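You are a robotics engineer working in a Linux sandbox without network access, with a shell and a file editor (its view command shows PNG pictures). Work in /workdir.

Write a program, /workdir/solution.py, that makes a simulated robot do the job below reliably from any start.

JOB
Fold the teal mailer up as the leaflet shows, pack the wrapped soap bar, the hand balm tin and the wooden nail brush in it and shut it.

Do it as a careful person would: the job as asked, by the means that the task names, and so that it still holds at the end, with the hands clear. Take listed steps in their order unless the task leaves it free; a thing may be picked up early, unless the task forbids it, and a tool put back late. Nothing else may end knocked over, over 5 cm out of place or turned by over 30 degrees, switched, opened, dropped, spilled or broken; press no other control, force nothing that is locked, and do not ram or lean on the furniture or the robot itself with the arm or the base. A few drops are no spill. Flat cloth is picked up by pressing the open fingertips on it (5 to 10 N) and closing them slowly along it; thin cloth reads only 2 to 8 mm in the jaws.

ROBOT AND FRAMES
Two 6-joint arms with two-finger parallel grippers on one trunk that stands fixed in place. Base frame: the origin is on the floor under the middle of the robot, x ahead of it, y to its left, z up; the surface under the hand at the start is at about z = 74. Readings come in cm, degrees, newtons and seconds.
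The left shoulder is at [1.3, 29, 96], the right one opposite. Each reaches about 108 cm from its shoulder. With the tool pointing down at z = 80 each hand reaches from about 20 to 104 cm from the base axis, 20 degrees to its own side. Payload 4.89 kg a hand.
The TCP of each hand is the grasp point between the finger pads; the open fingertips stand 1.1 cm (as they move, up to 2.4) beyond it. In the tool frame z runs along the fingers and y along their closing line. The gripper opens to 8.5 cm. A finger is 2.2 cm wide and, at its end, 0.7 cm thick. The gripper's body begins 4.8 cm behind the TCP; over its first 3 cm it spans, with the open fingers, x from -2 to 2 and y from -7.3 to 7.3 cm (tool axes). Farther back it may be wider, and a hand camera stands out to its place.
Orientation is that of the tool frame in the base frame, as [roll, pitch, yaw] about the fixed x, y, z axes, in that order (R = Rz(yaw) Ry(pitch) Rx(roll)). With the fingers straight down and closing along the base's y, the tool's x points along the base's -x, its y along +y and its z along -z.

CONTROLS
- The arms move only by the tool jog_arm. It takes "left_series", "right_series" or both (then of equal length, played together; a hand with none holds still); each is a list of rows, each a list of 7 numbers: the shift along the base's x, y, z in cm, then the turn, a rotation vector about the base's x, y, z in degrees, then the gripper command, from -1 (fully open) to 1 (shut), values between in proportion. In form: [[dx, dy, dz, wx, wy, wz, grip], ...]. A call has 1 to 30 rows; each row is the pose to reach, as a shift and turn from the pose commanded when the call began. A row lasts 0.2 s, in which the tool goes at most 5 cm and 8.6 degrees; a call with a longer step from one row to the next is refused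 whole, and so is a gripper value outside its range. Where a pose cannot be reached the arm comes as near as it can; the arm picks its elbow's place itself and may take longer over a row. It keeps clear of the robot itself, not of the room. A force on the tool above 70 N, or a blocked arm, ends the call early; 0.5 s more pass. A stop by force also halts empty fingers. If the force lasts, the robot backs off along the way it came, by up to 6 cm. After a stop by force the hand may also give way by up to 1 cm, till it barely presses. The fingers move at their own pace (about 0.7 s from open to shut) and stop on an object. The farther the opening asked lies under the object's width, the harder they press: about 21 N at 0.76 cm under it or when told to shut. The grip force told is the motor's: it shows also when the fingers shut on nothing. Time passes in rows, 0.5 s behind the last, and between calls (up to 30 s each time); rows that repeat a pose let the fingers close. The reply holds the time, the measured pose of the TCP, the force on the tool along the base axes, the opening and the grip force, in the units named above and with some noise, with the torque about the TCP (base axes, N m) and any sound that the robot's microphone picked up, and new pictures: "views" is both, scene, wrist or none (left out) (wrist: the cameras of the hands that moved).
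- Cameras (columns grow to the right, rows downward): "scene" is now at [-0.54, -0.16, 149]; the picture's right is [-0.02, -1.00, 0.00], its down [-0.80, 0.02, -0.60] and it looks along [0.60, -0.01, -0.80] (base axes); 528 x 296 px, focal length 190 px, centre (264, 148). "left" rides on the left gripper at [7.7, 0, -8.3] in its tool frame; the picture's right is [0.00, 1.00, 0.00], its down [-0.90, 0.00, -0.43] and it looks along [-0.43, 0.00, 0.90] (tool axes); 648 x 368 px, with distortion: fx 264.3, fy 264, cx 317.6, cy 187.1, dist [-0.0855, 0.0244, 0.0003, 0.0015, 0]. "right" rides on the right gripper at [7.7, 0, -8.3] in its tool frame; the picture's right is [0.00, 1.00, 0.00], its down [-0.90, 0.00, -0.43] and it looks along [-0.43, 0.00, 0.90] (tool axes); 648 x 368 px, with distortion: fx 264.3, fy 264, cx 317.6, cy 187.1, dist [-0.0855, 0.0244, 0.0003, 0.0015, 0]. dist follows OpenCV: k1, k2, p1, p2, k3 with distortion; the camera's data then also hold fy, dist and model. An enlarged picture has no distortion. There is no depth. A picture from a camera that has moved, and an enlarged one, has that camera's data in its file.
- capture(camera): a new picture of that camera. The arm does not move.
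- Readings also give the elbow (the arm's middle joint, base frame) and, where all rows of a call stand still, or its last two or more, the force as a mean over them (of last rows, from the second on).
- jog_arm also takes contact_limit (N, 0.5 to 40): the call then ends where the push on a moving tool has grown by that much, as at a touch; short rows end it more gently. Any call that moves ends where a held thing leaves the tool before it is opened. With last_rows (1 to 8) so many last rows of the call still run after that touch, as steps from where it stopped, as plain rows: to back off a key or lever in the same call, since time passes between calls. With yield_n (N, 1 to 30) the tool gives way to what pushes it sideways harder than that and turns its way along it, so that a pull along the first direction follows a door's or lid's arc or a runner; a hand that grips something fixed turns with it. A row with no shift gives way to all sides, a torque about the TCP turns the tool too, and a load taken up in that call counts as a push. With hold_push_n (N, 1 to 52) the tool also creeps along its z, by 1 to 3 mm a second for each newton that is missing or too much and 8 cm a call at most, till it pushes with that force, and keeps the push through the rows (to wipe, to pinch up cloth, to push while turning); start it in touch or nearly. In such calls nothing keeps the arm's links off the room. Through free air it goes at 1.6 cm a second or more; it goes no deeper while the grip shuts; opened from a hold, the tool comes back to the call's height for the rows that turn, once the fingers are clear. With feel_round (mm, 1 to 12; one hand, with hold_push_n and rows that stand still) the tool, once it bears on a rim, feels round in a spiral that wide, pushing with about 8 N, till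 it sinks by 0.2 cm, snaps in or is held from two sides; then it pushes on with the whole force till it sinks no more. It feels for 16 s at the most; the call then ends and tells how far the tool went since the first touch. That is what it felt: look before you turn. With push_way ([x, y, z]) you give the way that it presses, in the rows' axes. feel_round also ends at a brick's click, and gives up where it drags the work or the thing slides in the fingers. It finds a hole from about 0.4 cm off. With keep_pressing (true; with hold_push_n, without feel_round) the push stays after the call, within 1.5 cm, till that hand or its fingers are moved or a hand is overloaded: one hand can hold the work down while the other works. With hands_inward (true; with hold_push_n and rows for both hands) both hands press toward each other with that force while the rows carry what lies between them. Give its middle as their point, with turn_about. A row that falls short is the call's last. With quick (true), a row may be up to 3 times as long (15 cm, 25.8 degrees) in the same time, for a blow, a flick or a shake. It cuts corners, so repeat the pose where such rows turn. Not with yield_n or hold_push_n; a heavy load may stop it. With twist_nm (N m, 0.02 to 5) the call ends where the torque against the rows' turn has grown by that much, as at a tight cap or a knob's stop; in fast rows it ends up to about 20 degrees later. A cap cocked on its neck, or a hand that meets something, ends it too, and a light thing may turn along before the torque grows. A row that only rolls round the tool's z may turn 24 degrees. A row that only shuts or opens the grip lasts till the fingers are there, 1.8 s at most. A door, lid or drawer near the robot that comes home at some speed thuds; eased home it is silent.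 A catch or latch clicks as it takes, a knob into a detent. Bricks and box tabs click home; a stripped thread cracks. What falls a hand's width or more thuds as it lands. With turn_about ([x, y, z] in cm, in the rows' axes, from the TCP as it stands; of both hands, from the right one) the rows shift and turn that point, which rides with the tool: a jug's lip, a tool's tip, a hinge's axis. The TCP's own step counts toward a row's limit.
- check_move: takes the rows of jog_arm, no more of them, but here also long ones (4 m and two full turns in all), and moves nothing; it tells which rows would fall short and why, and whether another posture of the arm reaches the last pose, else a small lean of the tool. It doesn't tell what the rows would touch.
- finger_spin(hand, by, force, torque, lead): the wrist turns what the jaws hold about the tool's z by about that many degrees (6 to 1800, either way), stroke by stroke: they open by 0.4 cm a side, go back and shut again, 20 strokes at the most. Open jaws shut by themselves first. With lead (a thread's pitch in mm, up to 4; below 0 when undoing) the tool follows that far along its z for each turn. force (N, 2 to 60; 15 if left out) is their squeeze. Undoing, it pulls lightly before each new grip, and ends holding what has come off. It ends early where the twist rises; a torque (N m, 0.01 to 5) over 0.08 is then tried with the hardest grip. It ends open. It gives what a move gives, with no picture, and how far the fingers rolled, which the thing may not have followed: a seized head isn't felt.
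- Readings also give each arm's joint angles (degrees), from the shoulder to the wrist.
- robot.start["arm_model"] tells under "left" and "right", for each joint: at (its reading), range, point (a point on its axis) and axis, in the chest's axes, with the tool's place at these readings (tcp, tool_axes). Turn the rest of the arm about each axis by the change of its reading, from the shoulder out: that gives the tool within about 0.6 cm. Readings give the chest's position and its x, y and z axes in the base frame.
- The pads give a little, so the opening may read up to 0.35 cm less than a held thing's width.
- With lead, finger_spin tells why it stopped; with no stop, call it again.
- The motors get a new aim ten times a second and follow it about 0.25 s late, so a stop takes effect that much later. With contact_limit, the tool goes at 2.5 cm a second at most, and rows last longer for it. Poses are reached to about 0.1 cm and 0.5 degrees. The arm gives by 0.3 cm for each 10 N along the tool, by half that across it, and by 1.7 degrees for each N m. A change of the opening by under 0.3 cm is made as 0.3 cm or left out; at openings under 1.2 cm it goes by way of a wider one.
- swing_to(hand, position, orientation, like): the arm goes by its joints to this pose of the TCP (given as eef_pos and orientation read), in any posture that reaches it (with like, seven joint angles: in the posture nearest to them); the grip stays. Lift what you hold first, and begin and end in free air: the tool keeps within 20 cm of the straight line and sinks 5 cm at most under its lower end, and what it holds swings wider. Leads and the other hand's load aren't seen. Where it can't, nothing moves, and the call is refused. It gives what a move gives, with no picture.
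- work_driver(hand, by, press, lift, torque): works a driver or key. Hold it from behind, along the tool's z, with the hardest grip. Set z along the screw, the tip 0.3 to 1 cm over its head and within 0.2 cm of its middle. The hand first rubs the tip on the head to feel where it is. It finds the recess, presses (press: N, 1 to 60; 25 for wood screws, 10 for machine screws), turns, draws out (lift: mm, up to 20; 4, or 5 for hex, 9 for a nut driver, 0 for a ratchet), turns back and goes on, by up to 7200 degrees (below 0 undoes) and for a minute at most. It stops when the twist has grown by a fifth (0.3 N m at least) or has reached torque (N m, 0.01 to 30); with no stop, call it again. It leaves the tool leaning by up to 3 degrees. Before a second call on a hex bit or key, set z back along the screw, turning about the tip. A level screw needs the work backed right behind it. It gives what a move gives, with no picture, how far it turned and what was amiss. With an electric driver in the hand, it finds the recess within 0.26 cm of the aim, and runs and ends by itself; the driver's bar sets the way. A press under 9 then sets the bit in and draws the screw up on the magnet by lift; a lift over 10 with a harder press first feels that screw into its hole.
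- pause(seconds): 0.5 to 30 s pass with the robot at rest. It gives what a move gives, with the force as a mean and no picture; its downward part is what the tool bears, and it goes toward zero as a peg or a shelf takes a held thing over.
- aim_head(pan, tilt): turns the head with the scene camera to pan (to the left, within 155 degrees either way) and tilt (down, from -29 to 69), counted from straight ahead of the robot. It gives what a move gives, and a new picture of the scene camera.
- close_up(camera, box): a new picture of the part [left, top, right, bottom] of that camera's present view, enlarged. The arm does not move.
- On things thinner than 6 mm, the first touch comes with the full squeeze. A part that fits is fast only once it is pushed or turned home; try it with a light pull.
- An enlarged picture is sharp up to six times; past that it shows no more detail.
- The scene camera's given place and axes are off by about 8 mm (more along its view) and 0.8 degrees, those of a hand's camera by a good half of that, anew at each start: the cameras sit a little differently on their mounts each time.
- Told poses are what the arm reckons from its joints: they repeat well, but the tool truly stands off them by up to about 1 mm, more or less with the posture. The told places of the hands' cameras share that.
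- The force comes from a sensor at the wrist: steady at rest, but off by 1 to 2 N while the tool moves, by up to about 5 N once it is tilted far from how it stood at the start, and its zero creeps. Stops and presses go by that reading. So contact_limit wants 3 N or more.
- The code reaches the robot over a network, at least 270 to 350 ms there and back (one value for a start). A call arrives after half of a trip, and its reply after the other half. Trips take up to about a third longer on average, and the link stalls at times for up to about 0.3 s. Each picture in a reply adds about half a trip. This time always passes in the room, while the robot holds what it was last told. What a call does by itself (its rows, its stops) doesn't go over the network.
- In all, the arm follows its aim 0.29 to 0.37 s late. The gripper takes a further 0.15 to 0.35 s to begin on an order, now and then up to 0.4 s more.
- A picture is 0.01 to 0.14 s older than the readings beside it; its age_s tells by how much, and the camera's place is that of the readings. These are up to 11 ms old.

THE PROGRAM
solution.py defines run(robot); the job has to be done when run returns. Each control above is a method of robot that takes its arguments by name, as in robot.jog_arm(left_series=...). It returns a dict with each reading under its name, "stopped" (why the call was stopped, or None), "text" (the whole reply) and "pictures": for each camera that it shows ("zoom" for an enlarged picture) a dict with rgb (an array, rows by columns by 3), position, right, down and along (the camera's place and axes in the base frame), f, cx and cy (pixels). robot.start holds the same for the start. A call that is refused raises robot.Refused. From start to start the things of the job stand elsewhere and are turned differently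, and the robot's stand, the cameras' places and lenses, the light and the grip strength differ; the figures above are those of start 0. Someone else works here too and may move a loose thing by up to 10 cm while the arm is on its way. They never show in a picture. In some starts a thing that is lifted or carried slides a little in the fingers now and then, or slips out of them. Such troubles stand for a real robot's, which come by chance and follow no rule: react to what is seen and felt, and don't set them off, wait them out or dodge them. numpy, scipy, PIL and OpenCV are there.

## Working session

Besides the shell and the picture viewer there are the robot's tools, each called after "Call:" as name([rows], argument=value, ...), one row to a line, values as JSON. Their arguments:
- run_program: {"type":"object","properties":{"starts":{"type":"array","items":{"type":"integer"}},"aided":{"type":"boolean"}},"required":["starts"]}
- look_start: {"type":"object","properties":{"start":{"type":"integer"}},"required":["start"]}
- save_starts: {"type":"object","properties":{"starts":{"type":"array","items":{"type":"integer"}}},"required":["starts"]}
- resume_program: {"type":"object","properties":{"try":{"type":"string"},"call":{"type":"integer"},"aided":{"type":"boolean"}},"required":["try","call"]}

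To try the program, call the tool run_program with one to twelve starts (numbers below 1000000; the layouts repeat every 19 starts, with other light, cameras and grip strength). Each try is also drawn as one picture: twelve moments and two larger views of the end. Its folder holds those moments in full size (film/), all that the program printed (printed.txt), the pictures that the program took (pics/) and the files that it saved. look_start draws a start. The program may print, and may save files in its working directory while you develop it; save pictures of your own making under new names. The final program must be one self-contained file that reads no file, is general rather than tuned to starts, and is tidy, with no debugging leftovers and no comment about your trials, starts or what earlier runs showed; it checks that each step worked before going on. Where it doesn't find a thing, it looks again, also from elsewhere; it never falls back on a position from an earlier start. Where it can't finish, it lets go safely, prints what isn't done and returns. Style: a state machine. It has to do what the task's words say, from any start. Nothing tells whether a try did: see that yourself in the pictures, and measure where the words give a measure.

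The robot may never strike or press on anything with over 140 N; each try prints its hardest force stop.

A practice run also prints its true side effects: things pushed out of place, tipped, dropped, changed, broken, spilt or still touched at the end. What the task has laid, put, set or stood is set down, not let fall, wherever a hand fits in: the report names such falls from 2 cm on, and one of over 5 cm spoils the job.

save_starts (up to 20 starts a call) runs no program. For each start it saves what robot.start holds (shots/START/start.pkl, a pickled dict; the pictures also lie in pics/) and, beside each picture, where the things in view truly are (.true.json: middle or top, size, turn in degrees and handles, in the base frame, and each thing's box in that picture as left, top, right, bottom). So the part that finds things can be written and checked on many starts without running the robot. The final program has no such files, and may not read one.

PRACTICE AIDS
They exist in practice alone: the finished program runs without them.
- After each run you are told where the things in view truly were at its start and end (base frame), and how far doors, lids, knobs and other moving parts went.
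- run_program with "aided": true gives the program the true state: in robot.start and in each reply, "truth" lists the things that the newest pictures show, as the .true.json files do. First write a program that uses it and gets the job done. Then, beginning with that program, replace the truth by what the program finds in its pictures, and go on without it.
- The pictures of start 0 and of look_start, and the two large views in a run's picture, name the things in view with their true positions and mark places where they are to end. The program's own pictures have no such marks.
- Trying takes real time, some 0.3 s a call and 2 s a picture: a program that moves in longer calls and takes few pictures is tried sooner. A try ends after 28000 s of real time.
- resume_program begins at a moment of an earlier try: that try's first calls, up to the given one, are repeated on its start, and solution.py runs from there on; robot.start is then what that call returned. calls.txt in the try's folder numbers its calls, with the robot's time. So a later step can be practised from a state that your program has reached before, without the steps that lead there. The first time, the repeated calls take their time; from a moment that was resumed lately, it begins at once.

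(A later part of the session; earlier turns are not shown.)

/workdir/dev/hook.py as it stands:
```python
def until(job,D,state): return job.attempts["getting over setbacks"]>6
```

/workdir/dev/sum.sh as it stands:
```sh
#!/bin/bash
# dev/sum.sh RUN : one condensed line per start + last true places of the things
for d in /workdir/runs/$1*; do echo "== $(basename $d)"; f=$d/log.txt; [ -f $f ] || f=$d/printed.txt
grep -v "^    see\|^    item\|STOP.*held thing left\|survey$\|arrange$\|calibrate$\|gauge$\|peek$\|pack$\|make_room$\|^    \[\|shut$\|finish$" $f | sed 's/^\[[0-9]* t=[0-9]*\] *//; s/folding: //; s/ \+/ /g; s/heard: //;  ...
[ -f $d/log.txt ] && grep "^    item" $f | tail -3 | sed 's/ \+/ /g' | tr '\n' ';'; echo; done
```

```bash
cd /workdir; ls; wc -l src/*; cat dev/mk.sh; cat dev/s2.sh
```

```text
dev
pics
runs
shots
solution.py
src
start0
   63 src/10_base.py
  136 src/20_model.py
  169 src/30_hands.py
  357 src/40_eyes.py
  104 src/45_arrange.py
  417 src/50_fold.py
  196 src/60_pack.py
  360 src/70_job.py
 1802 total
#!/bin/bash
# usage: dev/mk.sh                 -> clean solution.py
#        dev/mk.sh dev [RUN CALL]  -> with logging, dev/hook.py, and the state of a run at a call
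cd /workdir
if [ -z "$1" ]; then cat src/*.py > solution.py
else cat src/*.py dev/shim.py dev/x3.py dev/hook.py > solution.py
  if [ -n "$2" ]; then python3 - "$2" "$3" <<'PY'
import sys,glob,base64,os
f=sorted(glob.glob(f'/workdir/runs/{sys.argv[1]}*/state_{int(sys.argv[2]):04d}_*.pkl'),key=os.path.getmtime)[-1]; print(f)
s=open('/workdir/solution.py').read().replace('#RESUME#','RESUME=%r'%base64.b64encode(open(f,'rb').read()))
open('/workdir/solution.py','w').write(s)
PY
  fi
fi
python3 -c "import ast;ast.parse(open('solution.py').read())" && wc -l solution.py
#!/bin/bash
/workdir/dev/sum.sh $1 | sed 's/left inner wall;\( # [0-9]* click, click;\)\?left tabs;\( # [0-9]* click, click;\)\?right inner wall;\( # [0-9]* click, click;\)\?right tabs;\( # [0-9]* click, click;\)\?/<ROLLS>;/; s/packing balm tin;pushing balm tin to side;packing soap bar;pushing soap bar to side;packing nail brush;/<PACK>;/; s/; commanded pose is now measured one//g; s/a move ended early: //g; s/ true \[[^]]*\] [-0-9.]*//g; s/sliding blank/slide/g' | grep -v '^$'
Run 050: wings (79,78), kink (38), fold_tuck (127->~73) all WORK; checkpoint 050_start12 call 204 = tuck done. shut_lid jammed at lid=24 (19..47 N, box dragged) - wing on rim? investigate.
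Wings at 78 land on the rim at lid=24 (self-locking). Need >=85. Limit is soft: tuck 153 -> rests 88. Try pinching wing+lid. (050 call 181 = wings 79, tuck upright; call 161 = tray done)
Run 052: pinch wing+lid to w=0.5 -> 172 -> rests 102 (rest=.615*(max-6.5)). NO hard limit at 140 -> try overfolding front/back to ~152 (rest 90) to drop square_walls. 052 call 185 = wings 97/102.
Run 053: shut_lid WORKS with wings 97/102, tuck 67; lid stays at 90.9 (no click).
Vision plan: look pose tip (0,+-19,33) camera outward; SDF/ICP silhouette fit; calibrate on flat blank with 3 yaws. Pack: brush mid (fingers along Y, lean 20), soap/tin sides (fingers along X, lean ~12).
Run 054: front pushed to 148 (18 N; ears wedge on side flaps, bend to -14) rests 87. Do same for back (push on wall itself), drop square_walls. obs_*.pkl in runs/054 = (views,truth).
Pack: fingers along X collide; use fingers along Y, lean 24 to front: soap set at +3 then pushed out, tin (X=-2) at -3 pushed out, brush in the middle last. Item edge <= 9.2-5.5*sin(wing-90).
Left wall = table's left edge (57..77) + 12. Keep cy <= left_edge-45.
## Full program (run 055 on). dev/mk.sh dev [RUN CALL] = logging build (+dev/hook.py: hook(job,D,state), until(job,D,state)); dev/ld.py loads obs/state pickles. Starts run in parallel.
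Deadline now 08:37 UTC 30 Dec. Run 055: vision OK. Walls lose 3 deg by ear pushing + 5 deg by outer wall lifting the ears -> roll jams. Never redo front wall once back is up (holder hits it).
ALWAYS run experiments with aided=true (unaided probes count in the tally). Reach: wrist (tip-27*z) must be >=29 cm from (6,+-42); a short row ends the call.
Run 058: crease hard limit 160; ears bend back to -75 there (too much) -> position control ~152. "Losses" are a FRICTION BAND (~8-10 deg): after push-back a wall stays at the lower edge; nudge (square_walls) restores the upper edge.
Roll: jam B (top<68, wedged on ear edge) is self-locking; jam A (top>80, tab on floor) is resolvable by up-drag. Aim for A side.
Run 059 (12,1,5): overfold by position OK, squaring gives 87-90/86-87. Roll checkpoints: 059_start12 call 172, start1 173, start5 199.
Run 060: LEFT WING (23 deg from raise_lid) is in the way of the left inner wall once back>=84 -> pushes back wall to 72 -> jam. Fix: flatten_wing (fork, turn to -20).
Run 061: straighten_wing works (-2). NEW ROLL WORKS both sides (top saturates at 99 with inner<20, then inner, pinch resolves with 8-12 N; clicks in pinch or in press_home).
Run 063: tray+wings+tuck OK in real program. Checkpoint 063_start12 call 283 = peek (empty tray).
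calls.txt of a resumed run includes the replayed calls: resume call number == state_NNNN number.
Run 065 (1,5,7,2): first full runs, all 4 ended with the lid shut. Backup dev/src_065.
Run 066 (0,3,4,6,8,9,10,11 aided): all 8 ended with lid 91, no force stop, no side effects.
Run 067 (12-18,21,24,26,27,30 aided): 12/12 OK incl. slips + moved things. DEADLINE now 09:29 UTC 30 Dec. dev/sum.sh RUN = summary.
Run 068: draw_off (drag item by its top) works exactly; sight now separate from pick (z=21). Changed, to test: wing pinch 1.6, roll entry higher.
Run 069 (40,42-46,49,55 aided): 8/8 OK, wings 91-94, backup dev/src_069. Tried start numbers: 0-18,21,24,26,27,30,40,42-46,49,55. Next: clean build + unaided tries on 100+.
```

```bash
cd /workdir; cat src/10_base* src/20_model*
```

```text
"""Fold a roll-end mailer from its flat blank, pack three things in it and shut it.

Lengths are in cm, angles in degrees, forces in newtons.  The box frame has its
origin on the table under the middle of the base panel, X towards the lid, Y to the left.
"""
import re
from collections import Counter, namedtuple

import cv2
import numpy as np
from scipy import ndimage
from scipy.spatial.transform import Rotation

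EX, EY, EZ = np.eye(3)
LEFT, RIGHT = 1, -1
HAND = {LEFT: "left", RIGHT: "right"}


class Setback(Exception):
    """A step did not go as planned; the hands withdraw and the scene is looked at again."""


class GiveUp(Exception):
    """The job cannot be finished."""


# ---------------------------------------------------------------- geometry

def vec(*values):
    return np.array(values, float)


def unit(v):
    v = np.asarray(v, float)
    return v / np.linalg.norm(v)


def rot(axis, degrees):
    x, y, z = unit(axis)
    k = np.array([[0, -z, y], [z, 0, -x], [-y, x, 0]])
    a = np.radians(degrees)
    return np.eye(3) + np.sin(a) * k + (1 - np.cos(a)) * k @ k


def aim(fingers, camera):
    """Tool orientation with the fingers along one direction and the camera towards another."""
    z = unit(fingers)
    x = unit(np.asarray(camera, float) - z * np.dot(camera, z))
    return np.c_[x, np.cross(z, x), z]


def bearing(degrees):
    return vec(np.cos(np.radians(degrees)), np.sin(np.radians(degrees)), 0)


def lean(towards, degrees):
    """Rotation that tips the top of an upright thing towards a level direction."""
    return rot(np.cross(EZ, towards), degrees)


def wrap(degrees, period=360.0):
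    return (degrees + period / 2) % period - period / 2


# ---------------------------------------------------------------- the mailer

CARD = 0.31
BASE_X, BASE_Y = 6.65, 10.83
WALL_Y, FRONT_X = 10.5, 13.1
LID_X, LID_Y, TUCK_X, TUCK_END = 13.12, 9.69, 26.1, 31.95
WING_END, EAR_END = 15.2, 16.5
TOP_Y, INNER_Y, INNER_END = 17.33, 18.01, 24.2

Panel = namedtuple("Panel", "parent hinge outward outline")


def _panels():
    def across(half):
        return half + [(x, -y) for x, y in half[::-1]]

    notch = [(-FRONT_X + 1.1 * np.sin(a), 1.1 * np.cos(a)) for a in (0, 0.6, 1.2)]
    corner = [(TUCK_END - 2.2 + 2.2 * np.sin(a), 7.0 + 2.2 * np.cos(a)) for a in np.linspace(0, np.pi / 2, 4)]
    panels = {
        "base": Panel(None, None, None, across([(-BASE_X, BASE_Y), (BASE_X, BASE_Y)])),
        "front": Panel("base", -BASE_X * EX, -EX, across([(-BASE_X, WALL_Y), (-FRONT_X, WALL_Y)] + notch)),
        "back": Panel("base", BASE_X * EX, EX, across([(BASE_X, WALL_Y), (LID_X, WALL_Y)])),
        "lid": Panel("back", LID_X * EX, EX, across([(LID_X, LID_Y), (TUCK_X, LID_Y)])),
        "tuck": Panel("lid", TUCK_X * EX, EX, across([(TUCK_X, 9.2)] + corner)),
    }
    ear = [(6.9, WALL_Y), (6.95, EAR_END), (11.35, EAR_END), (12.65, 14.15), (12.95, WALL_Y)]
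    wing = [(13.4, LID_Y), (13.55, 10.6), (14.2, 11.8), (15.2, 12.9), (16.8, 14.1),
            (18.7, WING_END), (23.5, WING_END), (25.35, LID_Y)]
    sides = {
        "front ear": ("front", WALL_Y, [(-x, y) for x, y in ear]),
        "back ear": ("back", WALL_Y, ear),
        "wing": ("lid", LID_Y, wing),
        "outer": ("base", BASE_Y, [(-6.8, BASE_Y), (-6.8, TOP_Y), (6.8, TOP_Y), (6.8, BASE_Y)]),
        "top": ("outer", TOP_Y, [(-6.8, TOP_Y), (-6.8, INNER_Y), (6.8, INNER_Y), (6.8, TOP_Y)]),
        "inner": ("top", INNER_Y, [(-6.4, INNER_Y), (-6.1, INNER_END), (6.1, INNER_END), (6.4, INNER_Y)]),
    }
    for side in HAND:
        for name, (parent, y, outline) in sides.items():
            panels[name, side] = Panel((parent, side) if parent in sides else parent, side * y * EY,
                                       side * EY, [(x, side * y) for x, y in outline])
    return panels


PANELS = _panels()
HINGES = [name for name in PANELS if name != "base"]


def fold_frames(angles):
    """For each panel, the rotation and shift that take it from the flat blank to its folded place."""
    frames = {"base": (np.eye(3), np.zeros(3))}
    for name in HINGES:
        panel = PANELS[name]
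        R, t = frames[panel.parent]
        if angles.get(name):
            pivot = panel.hinge + EZ * CARD / 2
            turn = rot(np.cross(panel.outward, EZ), angles[name])
            R, t = R @ turn, t + R @ (pivot - turn @ pivot)
        frames[name] = R, t
    return frames


def outside_of(name, x, y, angles):
    """A point of the flat blank on a panel's outer face once folded, and the normal into that face."""
    R, t = fold_frames(angles)[name]
    return R @ vec(x, y, 0) + t, R[:, 2]


class Mailer(namedtuple("Mailer", "place angles")):
    """place: x, y and height of the box frame's origin and its heading; angles: how far each hinge is folded."""

    def frames(self):
        turn = rot(EZ, self.place[3])
        return {name: (turn @ R, turn @ t + self.place[:3]) for name, (R, t) in fold_frames(self.angles).items()}

    def to_base(self, points):
        return np.asarray(points, float) @ rot(EZ, self.place[3]).T + self.place[:3]

    def to_box(self, points):
        return (points - self.place[:3]) @ rot(EZ, self.place[3])

    def upright(self, side):
        """Whether a side wall stands; it springs back unless its tabs hold it."""
        return self.angles["outer", side] > 81

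    def hidden(self):
        """The hinges that lie out of sight in standing side walls."""
        return [(name, side) for side in HAND if self.upright(side) for name in ("front ear", "back ear", "top", "inner")]

    def folded(self, angles):
        return Mailer(self.place, {**self.angles, **angles})


def _edge_points(name):
    """Points along a panel's outline, the outward direction at each, and whether it lies on a cut edge."""
    corners = np.array([(x, y, 0) for x, y in PANELS[name].outline])
    hinged = [panel for other, panel in PANELS.items() if panel.parent and name in (other, panel.parent)]
    points, normals = [], []
    for a, b in zip(corners, np.roll(corners, -1, 0)):
        count = int(np.ceil(np.linalg.norm(b - a) / 0.7))
        normal = unit(np.cross(b - a, EZ))
        points += [a + (b - a) * (k + 0.5) / count for k in range(count)]
        normals += [normal * np.sign(normal @ (a - corners.mean(0)))] * count
    points = np.array(points)
    cut = np.all([np.abs((points - panel.hinge) @ panel.outward) > 0.05 for panel in hinged], 0)
    return corners, points, np.array(normals), cut


EDGES = {name: _edge_points(name) for name in PANELS}
FLAT = dict.fromkeys(HINGES, 0.0)
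MIDDLE = vec(7, 0, 0)
BLANK = np.vstack([points[cut] for _, points, _, cut in EDGES.values()])


# ---------------------------------------------------------------- the things to pack

Item = namedtuple("Item", "name length width")
SOAP, TIN, BRUSH = Item("soap bar", 7.8, 5.0), Item("balm tin", 5.3, 5.3), Item("nail brush", 8.4, 3.2)
ITEMS = SOAP, TIN, BRUSH
ITEM_HEIGHT = 2.0

# where a thing lies: its middle on the table, and the heading of its length
Spot = namedtuple("Spot", "point heading")


def breadth(item, heading):
    """How far a thing reaches across an axis that its length makes an angle with."""
    return item.width if item is TIN else np.abs(bearing(heading)[:2]) @ (item.width, item.length)


def gap(item, spot, points):
    """How far points lie from a thing's outline, seen from above."""
    offset = ((points - spot.point) @ rot(EZ, spot.heading))[..., :2]
    if item is TIN:
        return np.linalg.norm(offset, axis=-1) - item.width / 2
    return np.linalg.norm(np.maximum(np.abs(offset) - vec(item.length, item.width) / 2, 0), axis=-1)
```

```bash
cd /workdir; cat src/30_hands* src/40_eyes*
```

```text
# ---------------------------------------------------------------- the hands

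OPEN = 8.53
PAD_X, PAD_Y, FINGER_Y = 1.1, 0.65, 1.3
UPRIGHT = aim(-EZ, -EX)

# tip: middle between the fingertips; pace: cm a row on the way here; wait: rows to stay
Pose = namedtuple("Pose", "tip R width pace wait", defaults=(4.0, 0))


def reach(width):
    """How far the fingertips stand beyond the TCP at this opening."""
    return np.sqrt(5.75 ** 2 - (3.7 - (OPEN - width) / 2) ** 2) - 3.3


def moved(pose, shift=0.0, pace=4.0, wait=0, **changes):
    return pose._replace(tip=pose.tip + shift, pace=pace, wait=wait, **changes)


def touching(point, into, R, width, pace=4.0, wait=0, finger=None):
    """The pose in which the fingertips touch a plane at a point, coming along its normal."""
    span = PAD_X * np.sign(np.round(R[:, 0] @ into, 3)) * R[:, 0]
    if finger is None:
        finger = np.sign(np.round(R[:, 1] @ into, 3))
    return Pose(point - span - finger * (width / 2 + 0.4) * R[:, 1], R, width, pace, wait)


class Hands:
    """Moves both hands through poses that are given in a work frame."""

    def __init__(self, robot):
        self.robot = robot
        self.reply = robot.start
        self.origin, self.axes = np.zeros(3), np.eye(3)
        self.goal = {}
        self.carrying = False
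        self.clicks = 0
        self.width = {side: self.opening(side) for side in HAND}
        self.shoulder = {side: np.add(robot.start["arm_model"][HAND[side]]["point"][0], robot.start["chest position"])
                         for side in HAND}
        for side in HAND:
            self.resync(side)

    def call(self, name, **arguments):
        try:
            reply = getattr(self.robot, name)(**arguments)
        except self.robot.Refused as refusal:
            raise Setback(f"{name} was refused: {refusal}")
        if "left_eef_pos" in reply:
            self.reply = reply
        self.clicks += sum(line.count("click") for line in re.findall(r"heard:.*", reply["text"]))
        return reply

    def use_frame(self, origin, heading):
        self.origin, self.axes = np.asarray(origin, float), rot(EZ, heading)

    def _tool(self, side):
        turn = Rotation.from_euler("xyz", self.reply[HAND[side] + "_orientation"], degrees=True)
        return np.array(self.reply[HAND[side] + "_eef_pos"]), turn.as_matrix()

    def _in_frame(self, tcp, R, width):
        return Pose(self.axes.T @ (tcp + R[:, 2] * reach(width) - self.origin), self.axes.T @ R, width)

    def _in_base(self, pose):
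        R = self.axes @ pose.R
        return self.origin + self.axes @ pose.tip - R[:, 2] * reach(pose.width), R

    def resync(self, side):
        self.goal[side] = self._tool(side)

    def opening(self, side):
        return float(np.clip(self.reply[HAND[side] + "_width"], 0, OPEN))

    def pose(self, side):
        """The pose that the hand was last told."""
        return self._in_frame(*self.goal[side], self.width[side])

    def measured(self, side):
        return self._in_frame(*self._tool(side), self.opening(side))

    def in_room(self, side):
        """The measured pose in the base frame."""
        tcp, R = self._tool(side)
        return Pose(tcp + R[:, 2] * reach(self.opening(side)), R, self.opening(side))

    def force(self, side):
        name = HAND[side]
        return self.axes.T @ np.array(self.reply.get(name + "_mean force", self.reply[name + "_contact_force"]))

    def crowding(self, side, pose):
        """The shift that a pose needs so that the wrist keeps clear of the arm's own shoulder."""
        tcp, R = self._in_base(pose)
        apart = (tcp - 25 * R[:, 2] - self.shoulder[side]) * (1, 1, 0)
        return max(0, 29.3 - np.linalg.norm(apart)) * unit(apart) @ self.axes

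    def _steps(self, side, path):
        steps, last = [], self.pose(side)
        for pose in path:
            turn = Rotation.from_matrix(pose.R @ last.R.T).as_rotvec()
            way = max(np.linalg.norm(pose.tip - last.tip) / pose.pace, np.degrees(np.linalg.norm(turn)) / 8.0,
                      np.linalg.norm(self._in_base(pose)[0] - self._in_base(last)[0]) / 4.5)
            count = max(1, int(np.ceil(way - 1e-6)))
            for share in np.arange(1, count + 1) / count:
                steps.append(Pose(last.tip + share * (pose.tip - last.tip),
                                  Rotation.from_rotvec(share * turn).as_matrix() @ last.R,
                                  last.width + share * (pose.width - last.width)))
            steps += steps[-1:] * pose.wait
            last = pose
        return [moved(step, self.crowding(side, step)) for step in steps]

    def _rows(self, side, steps):
        tcp0, R0 = self.goal[side]
        rows = []
        for pose in steps:
            tcp, R = self._in_base(pose)
            turn = Rotation.from_matrix(R @ R0.T).as_rotvec(degrees=True)
            rows.append([*map(float, tcp - tcp0), *map(float, turn), float(np.clip(1 - 2 * pose.width / OPEN, -1, 1))])
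        return rows

    def move(self, paths, **options):
        """Plays a list of poses for each given hand.  Tells whether a touch ended the move."""
        steps = {side: self._steps(side, path) for side, path in paths.items()}
        count = max(map(len, steps.values()))
        steps = {side: path + path[-1:] * (count - len(path)) for side, path in steps.items()}
        first = 0
        while first < count:
            part = {side: path[first:first + 30] for side, path in steps.items()}
            series = {HAND[side] + "_series": self._rows(side, path) for side, path in part.items()}
            reply = self.call("jog_arm", **series, **options)
            stopped = reply["stopped"]
            row = re.search(r"row (\d+)", stopped or "")
            played = int(row.group(1)) if row else 30
            for side, path in part.items():
                last = path[:played][-1]
                self.goal[side], self.width[side] = self._in_base(last), last.width
            if stopped or "out of reach" in reply["text"]:
                for side in HAND:
                    self.resync(side)
                if stopped and "left the tool" in stopped and not self.carrying:
                    played = max(played - 1, 1)
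                elif stopped and "contact_limit" in options:
                    return True
                else:
                    raise Setback(f"a move ended early: {stopped or 'out of reach'}")
            first += played
        return False

    def settle(self, paths):
        """Moves hands to poses in free air and lets them come to rest there."""
        self.move({side: [*path[:-1], path[-1]._replace(wait=1)] for side, path in paths.items()})
        for side in paths:
            self.resync(side)

    def feel(self, side, way, limit=3.0, pace=0.25):
        """Goes along a way till the hand touches something.  Tells whether it did."""
        return self.move({side: [moved(self.pose(side), way, pace)]}, contact_limit=limit)

    def press(self, side, newtons, way=-EZ, rows=5, then=()):
        """Presses along a way, also through some further poses, and keeps the push after the call."""
        self.move({side: [moved(self.pose(side), wait=rows), *then]}, hold_push_n=newtons, keep_pressing=True,
                  push_way=[float(v) for v in self.axes @ way])
        self.resync(side)

    def lift(self, side, height=2.5):
        """Ends a press."""
        self.resync(side)
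        self.move({side: [moved(self.pose(side), height * EZ, 1.0, 1)]})
        self.resync(side)


# ---------------------------------------------------------------- pictures

TEAL_EDGE = 0.13


def sample(image, pixels):
    """Values of a one-channel picture at pixels, interpolated."""
    return ndimage.map_coordinates(image, [pixels[..., 1], pixels[..., 0]], order=1, mode="nearest")


def disc(radius):
    return cv2.getStructuringElement(cv2.MORPH_ELLIPSE, (2 * radius + 1, 2 * radius + 1))


def fill(canvas, pixels, value=1):
    cv2.fillPoly(canvas, [np.round(np.clip(pixels, -4000, 4000) * 8).astype(np.int32)], value, shift=3)


def tealness(colour):
    red, green, blue = np.moveaxis(colour, -1, 0)
    return (green - red - 2 * np.maximum(blue - 1.12 * green, 0)) / (green + red + 0.1)


class View:
    """A picture without distortion, its camera, and its colours as multiples of the table's colour."""

    def __init__(self, camera, picture, error, around):
        self.camera = camera
        self.focal = vec(picture["f"], picture.get("fy", picture["f"]))
        self.centre = vec(picture["cx"], picture["cy"]) - 0.5
        rgb = np.asarray(picture["rgb"], np.float32)
        if picture.get("dist") is not None:
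            matrix = np.r_[np.c_[np.diag(self.focal), self.centre], [EZ]]
            rgb = cv2.undistort(rgb, matrix, np.asarray(picture["dist"], float))
        self.shape = rgb.shape[:2]
        self.told = np.asarray(picture["position"], float), np.c_[picture["right"], picture["down"], picture["along"]]
        self.correct(error)
        self.hidden = np.zeros(self.shape, np.uint8)
        rgb = cv2.GaussianBlur(rgb, (0, 0), 0.7)
        self.colour = rgb / self._table_colour(rgb, around)

    def correct(self, error):
        """Sets the camera off its told place by a shift (cm) and a turn (degrees) in its own axes."""
        position, axes = self.told
        self.position = position + axes @ error[:3]
        self.axes = axes @ Rotation.from_rotvec(error[3:], degrees=True).as_matrix()

    def _table_colour(self, rgb, around):
        """The commonest greyish colour on the table's level round a point."""
        spots = around + np.mgrid[-15:26, -35:36, :1].reshape(3, -1).T
        pixels = self.pixels(spots)
        column, row = np.round(pixels[self.shows(pixels)]).astype(int).T
        colours = rgb[row, column] if len(row) > 200 else rgb[::8, ::8].reshape(-1, 3)
        colours = np.log(colours[(tealness(colours / 90) < 0.08) & (colours.max(1) > 45)] + 1)
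        middle = np.median(colours, 0)
        for limit in (0.15, 0.08, 0.05):
            offset = colours - middle
            spread = np.ptp(offset, axis=1)
            middle = np.median(colours[spread <= max(limit, np.percentile(spread, 20))], 0)
        return np.exp(middle).astype(np.float32)

    def pixels(self, points):
        seen = (points - self.position) @ self.axes
        return seen[..., :2] / np.maximum(seen[..., 2:], 1.0) * self.focal + self.centre

    def shows(self, pixels, margin=2):
        inside = np.all((pixels >= margin) & (pixels <= vec(*self.shape[::-1]) - 1 - margin), -1)
        return inside & (sample(self.hidden, pixels) == 0)

    def hide_hand(self, pose):
        """Marks where the camera's own gripper covers the picture."""
        tip, R, width = pose[:3]
        for finger in (-1, 1):
            for part in (((-0.2, -0.3), (width / 2 + 1.5, -0.3), (width / 2 + 2.3, 3.6), (-0.2, 3.6)),
                         ((-0.2, 3.0), (width / 2 + 2.3, 3.0), (width / 2 + 3.6, 4.8), (7.6, 8.5), (-0.2, 8.5))):
                inner = width / 2 if part[0][1] < 0 else 0
                corners = [tip + R @ vec(x, finger * max(y, y + inner * (y < 0)), -back)
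                           for y, back in part for x in (-1.4, 1.4 if back < 3.3 else 2.3)]
                fill(self.hidden, cv2.convexHull(self.pixels(np.array(corners)).astype(np.float32))[:, 0])

    def from_above(self, grid):
        """The colours at a grid of points, and which of them the picture shows."""
        pixels = self.pixels(grid).astype(np.float32)
        return cv2.remap(self.colour, pixels, None, cv2.INTER_LINEAR), self.shows(pixels)


class Eyes:
    """Takes views with the three cameras and keeps how far each one sits off its told place."""

    def __init__(self, hands):
        self.hands = hands
        self.errors = {camera: np.zeros(6) for camera in ("scene", *HAND.values())}
        self.head = None

    def turn_head(self, pan, tilt):
        picture = self.hands.call("aim_head", pan=pan, tilt=tilt)["pictures"]["scene"]
        self.head = View("scene", picture, np.zeros(6), vec(60, 0, 74))

    def from_head(self, around, half):
        """An enlarged view that reaches so far to either side of a point."""
        size = half * self.head.focal[0] / np.linalg.norm(around - self.head.position) * vec(1, 0.56)
        middle = np.clip(self.head.pixels(around), size, vec(*self.head.shape[::-1]) - size)
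        box = [int(value) for value in (*(middle - size), *(middle + size))]
        picture = self.hands.call("close_up", camera="scene", box=box)["pictures"]["zoom"]
        return View("scene", picture, self.errors["scene"], around * (1, 1, 0) + self.hands.origin[2] * EZ)

    def from_hand(self, side, around):
        picture = self.hands.call("capture", camera=HAND[side])["pictures"][HAND[side]]
        view = View(HAND[side], picture, self.errors[HAND[side]], around)
        view.hide_hand(self.hands.in_room(side))
        return view


def level_grid(corner, size, step):
    """Points on a level plane; rows run along x, columns along y."""
    rows, columns = np.meshgrid(np.arange(0, size[0], step), np.arange(0, size[1], step), indexing="ij")
    return corner + np.stack([rows, columns, 0 * rows], -1)


def best_match(evidence, grid, outlines, headings):
    """Where flat outlines cover the most evidence on a level grid: the share covered, the place and the heading."""
    step = grid[1, 0, 0] - grid[0, 0, 0]
    half = int(max(np.abs(outline).max() for outline in outlines) * 1.42 / step) + 2
    best = -np.inf, None, None
    for heading in headings:
        shape = np.zeros((2 * half + 1, 2 * half + 1), np.float32)
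        for outline in outlines:
            fill(shape, (outline @ rot(EZ, heading).T)[:, 1::-1] / step + half)
        share = cv2.filter2D(evidence.astype(np.float32), -1, shape / shape.sum(), borderType=cv2.BORDER_CONSTANT)
        cell = np.unravel_index(share.argmax(), share.shape)
        if share[cell] > best[0]:
            best = share[cell], grid[cell], float(heading)
    return best


# ---------------------------------------------------------------- measuring the mailer

class Silhouette:
    """What a view shows of teal card: its area, the distance to its border, and the brown cut edges on it."""

    def __init__(self, view):
        self.view = view
        teal = tealness(view.colour)
        closed = cv2.morphologyEx(teal, cv2.MORPH_CLOSE, disc(2))
        fine = cv2.resize(closed, None, fx=2, fy=2, interpolation=cv2.INTER_LINEAR) > TEAL_EDGE
        inside, outside = (cv2.distanceTransform(mask.astype(np.uint8), cv2.DIST_L2, 5) for mask in (fine, ~fine))
        self.distance = cv2.resize(np.where(fine, 0.5 - inside, outside - 0.5) / 2, view.shape[::-1], interpolation=cv2.INTER_AREA)
        known = view.hidden == 0
        self.area = (np.clip((closed - TEAL_EDGE) / 0.06, -1, 1) * known).astype(np.float32)
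        self.lines = cv2.GaussianBlur(np.clip((closed - teal - 0.05) / 0.1, 0, 1) * (closed > TEAL_EDGE) * known, (0, 0), 1.5)

    def lift(self, R, t):
        """The step from a panel's outer face to the face that the camera sees."""
        return CARD * R[:, 2] * ((self.view.position - t) @ R[:, 2] > CARD / 2)

    def draw(self, frames):
        """The mailer as this view would show it: each panel's number, the nearest on top."""
        canvas = np.zeros(self.view.shape, np.uint8)
        faces = [(number, EDGES[name][0] @ R.T + t + self.lift(R, t)) for number, (name, (R, t)) in enumerate(frames.items(), 1)]
        for number, corners in sorted(faces, key=lambda face: -np.linalg.norm(face[1].mean(0) - self.view.position)):
            fill(canvas, self.view.pixels(corners), number)
        return canvas

    def agreement(self, frames, hinge=None):
        """How well a state of the mailer explains the view, in pixels; with a hinge, its panel's cut edge counts too."""
        canvas = self.draw(frames)
        score = cv2.mean(self.area, canvas)[0] * cv2.countNonZero(canvas)
        if hinge is not None:
            R, t = frames[hinge]
            _, points, normals, cut = EDGES[hinge]
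            points = (points[cut] + CARD / 2 * EZ) @ R.T + t
            towards = self.view.position - points
            facing = np.sum(normals[cut] @ R.T * towards, 1) > 0.3 * np.linalg.norm(towards, axis=1)
            score += 25 * np.sum(sample(self.lines, self.view.pixels(points[facing])))
        return score

    def border(self, frames):
        """For each panel, those points of its outline that lie on the mailer's border in this view."""
        canvas, chosen = (self.draw(frames) > 0).astype(np.float32), {}
        for name, (R, t) in frames.items():
            _, points, normals, _ = EDGES[name]
            points = points + R.T @ self.lift(R, t)
            pixels = self.view.pixels(points @ R.T + t)
            along = self.view.pixels((points + 0.1 * np.cross(EZ, normals)) @ R.T + t) - pixels
            across = 3 * along[:, ::-1] * (1, -1) / (np.linalg.norm(along, axis=1, keepdims=True) + 1e-9)
            outward = self.view.pixels((points + 0.1 * normals) @ R.T + t) - pixels
            across *= np.sign(np.sum(across * outward, 1, keepdims=True))
            chosen[name] = points[(sample(canvas, pixels + across) < 0.1) & (sample(canvas, pixels - across) > 0.9)
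                                  & self.view.shows(pixels + across) & self.view.shows(pixels - across)]
        return chosen

    def misses(self, frames, border):
        """How far, in pixels, the border points lie outside the teal area."""
        points = np.vstack([border[name] @ R.T + t for name, (R, t) in frames.items()])
        return sample(self.distance, self.view.pixels(points))


def align(shapes, mailer, free=(), errors=None):
    """Fits the mailer's place and some of its hinges to the borders in the views.

    With errors (a dict by camera), it fits these too.  Returns the mailer and the share of its border that fits.
    """
    cameras = sorted(errors or ())

    def state(values):
        for shape in shapes if errors else ():
            errors[shape.view.camera] = values[3 + len(free):].reshape(-1, 6)[cameras.index(shape.view.camera)].copy()
            shape.view.correct(errors[shape.view.camera])
        return Mailer(mailer.place + np.insert(values[:3], 2, 0), mailer.angles).folded(
            {name: mailer.angles[name] + change for name, change in zip(free, values[3:])})

    def residuals(values, borders, scale):
        frames = state(values).frames()
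        misses = np.concatenate([shape.misses(frames, border) for shape, border in zip(shapes, borders)])
        damped = np.sign(misses) * scale * np.sqrt(np.log1p((misses / scale) ** 2))
        return np.r_[damped, values[3:3 + len(free)] / 4, values[3 + len(free):] * 1.5]

    values = np.concatenate([np.zeros(3 + len(free))] + [errors[camera] for camera in cameras])
    for scale in (6.0, 2.0, 1.0):
        frames = state(values).frames()
        borders = [shape.border(frames) for shape in shapes]
        for _ in range(5):
            now = residuals(values, borders, scale)
            slope = np.array([residuals(values + 0.03 * step, borders, scale) - now for step in np.eye(len(values))]).T / 0.03
            values = values - np.linalg.solve(slope.T @ slope + 0.01 * np.eye(len(values)), slope.T @ now)
    fitted = state(values)
    misses = np.concatenate([shape.misses(fitted.frames(), border) for shape, border in zip(shapes, borders)])
    return fitted, float(np.mean(np.abs(misses) < 2)) if len(misses) > 50 else 0.0


def agreement(shapes, mailer, hinge=None):
    frames = mailer.frames()
    return sum(shape.agreement(frames, hinge) for shape in shapes)


def search_place(shapes, mailer, strides):
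    """Shifts and turns the mailer, in ever smaller strides, for as long as it explains the views better."""
    best = agreement(shapes, mailer)
    for stride in strides:
        steps = [sign * stride * step for step in (vec(1, 0, 0, 0), vec(0, 1, 0, 0), vec(0, 0, 0, 4)) for sign in (-1, 1)]
        while True:
            trials = [Mailer(mailer.place + step, mailer.angles) for step in steps]
            scores = [agreement(shapes, trial) for trial in trials]
            if max(scores) <= best:
                break
            best, mailer = max(scores), trials[int(np.argmax(scores))]
    return mailer


def search_hinges(shapes, mailer, hinges):
    """Tries every angle for each hinge in turn; where the views cannot tell, the angle stays as it was."""
    for hinge in hinges:
        if hinge in mailer.hidden():
            continue
        was = mailer.angles[hinge]
        angles = [was, *np.arange(-44, 116, 4.0)]
        scores = [agreement(shapes, mailer.folded({hinge: angle}), hinge) - min(2 * abs(angle - was), 60) for angle in angles]
        mailer = mailer.folded({hinge: angles[int(np.argmax(scores))]})
    return mailer


def find_blank(view, height):
    """The flat blank anywhere in a view, or None."""
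    grid = level_grid(vec(15, -90, height + CARD), (110, 180), 1.0)
    colour, shown = view.from_above(grid)
    evidence = np.where(shown, np.where(tealness(colour) > TEAL_EDGE, 1, -1), 0)
    share, spot, heading = best_match(evidence, grid, [EDGES[name][0] for name in PANELS], range(-180, 180, 4))
    return Mailer(vec(*spot[:2], height, heading), FLAT) if share > 0.55 else None


def measure_mailer(views, mailer, hinges):
    """The mailer as the views show it, starting from a guess in which some hinges are in doubt; None if it does not fit."""
    shapes = [Silhouette(view) for view in views]
    for strides, doubted in (((1.5, 0.5), hinges), ((6, 3, 1.5, 0.5), HINGES)):
        guess = mailer
        for _ in range(2):
            guess = search_hinges(shapes, search_place(shapes, guess, strides), doubted)
        fitted, share = align(shapes, guess, [hinge for hinge in HINGES if hinge not in guess.hidden()
                                              and hinge in (*doubted, "front", "back", "lid")])
        if share > 0.7:
            return fitted
    return None


# ---------------------------------------------------------------- the table and the things on it

class Table:
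    """A map of the table top: its front and left edge, and how much room there is at each place."""

    STEP = 0.5

    def __init__(self, view, mailer):
        self.grid = level_grid(vec(15, -90, mailer.place[2]), (115, 180), self.STEP)
        colour, shown = view.from_above(self.grid)
        red, green, blue = np.moveaxis(np.log(cv2.GaussianBlur(colour, (0, 0), 1.0) + 0.02), -1, 0)
        even = np.hypot(*np.gradient(green)) < 0.05
        bare = shown & even & (np.abs(red - blue) < 0.13) & (np.abs(red - green) < 0.08)
        blank = np.zeros(bare.shape, np.uint8)
        for corners, *_ in EDGES.values():
            fill(blank, self.cells(mailer.to_base(corners))[:, ::-1])
        patches, _ = ndimage.label(ndimage.binary_opening(bare, disc(3)))
        beside = np.unique(patches[cv2.dilate(blank, disc(8)) > 0])
        top = np.isin(patches, [patch for patch in beside if patch and np.sum(patches == patch) > 1500])
        if top.sum() * self.STEP ** 2 < 2500:
            raise Setback("the table top was not made out")
        top = cv2.dilate(top.astype(np.uint8), disc(1))
        hull = np.zeros_like(top)
        fill(hull, cv2.convexHull(cv2.findNonZero(top))[:, 0])
        self.top = hull > 0
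        self.front = np.median(self.grid[self.top.argmax(0), 0, 0][self.top.any(0)])
        self.left = np.median(self.grid[0, -1 - self.top[:, ::-1].argmax(1), 1][self.top.any(1)])
        self.free = top | cv2.dilate(blank, disc(5)) | (self.grid[..., 0] < self.front + 3)

    def clear_of(self, spots):
        """Notes which of the things on the table are loose ones; what remains must not be touched."""
        free = self.free > 0
        for item, spot in spots.items():
            free |= gap(item, spot, self.grid) < 3.5
        blocked = ndimage.binary_opening(~free, disc(2))
        self.distance = ndimage.distance_transform_edt(~blocked) * self.STEP

    def cells(self, points):
        return (points - self.grid[0, 0])[..., :2] / self.STEP

    def room(self, points):
        return sample(self.distance, self.cells(points)[..., ::-1])

    def holds(self, points):
        return sample(self.top.astype(np.float32), self.cells(points)[..., ::-1]) > 0.5


def coloured_like(item, colour):
    red, green, blue = np.moveaxis(np.log(colour + 0.02), -1, 0)
    if item is TIN:
        return (red - green > 0.07) & (blue - green > 0.07) & (green > -1.7)
    yellow = red - green < np.minimum(0.3 * (red - blue), 0.18)
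    return (red > green) & (green > -1.0) & (yellow & (red - blue > 0.28) if item is SOAP else ~yellow & (red - blue > 0.48))


def find_item(view, item, grid, allowed, slack):
    """Where a view shows a patch of a thing's colour and, within some slack, its size; None if nowhere."""
    step = grid[1, 0, 0] - grid[0, 0, 0]
    colour, shown = view.from_above(grid + 0.8 * ITEM_HEIGHT * EZ)
    mask = ndimage.binary_opening(coloured_like(item, colour) & shown & allowed, disc(int(0.3 / step)))
    mask = cv2.morphologyEx(mask.astype(np.uint8), cv2.MORPH_CLOSE, disc(int(1.3 / step)))
    best = slack, None
    for outline in cv2.findContours(mask, cv2.RETR_EXTERNAL, cv2.CHAIN_APPROX_NONE)[0]:
        corners = grid[0, 0] + step * np.c_[cv2.boxPoints(cv2.minAreaRect(outline))[:, ::-1], np.zeros(4)]
        short, long = sorted(np.diff(corners[:3], axis=0), key=np.linalg.norm)
        size = vec(np.linalg.norm(long), np.linalg.norm(short))
        misfit = np.abs(size + step - vec(item.length, item.width) - 0.5).max()
        if misfit < best[0] and cv2.contourArea(outline) * step ** 2 > 0.55 * size.prod():
            heading = 0.0 if item is TIN else wrap(np.degrees(np.arctan2(long[1], long[0])), 180)
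            best = misfit, Spot(corners.mean(0), heading)
    return best[1]
```

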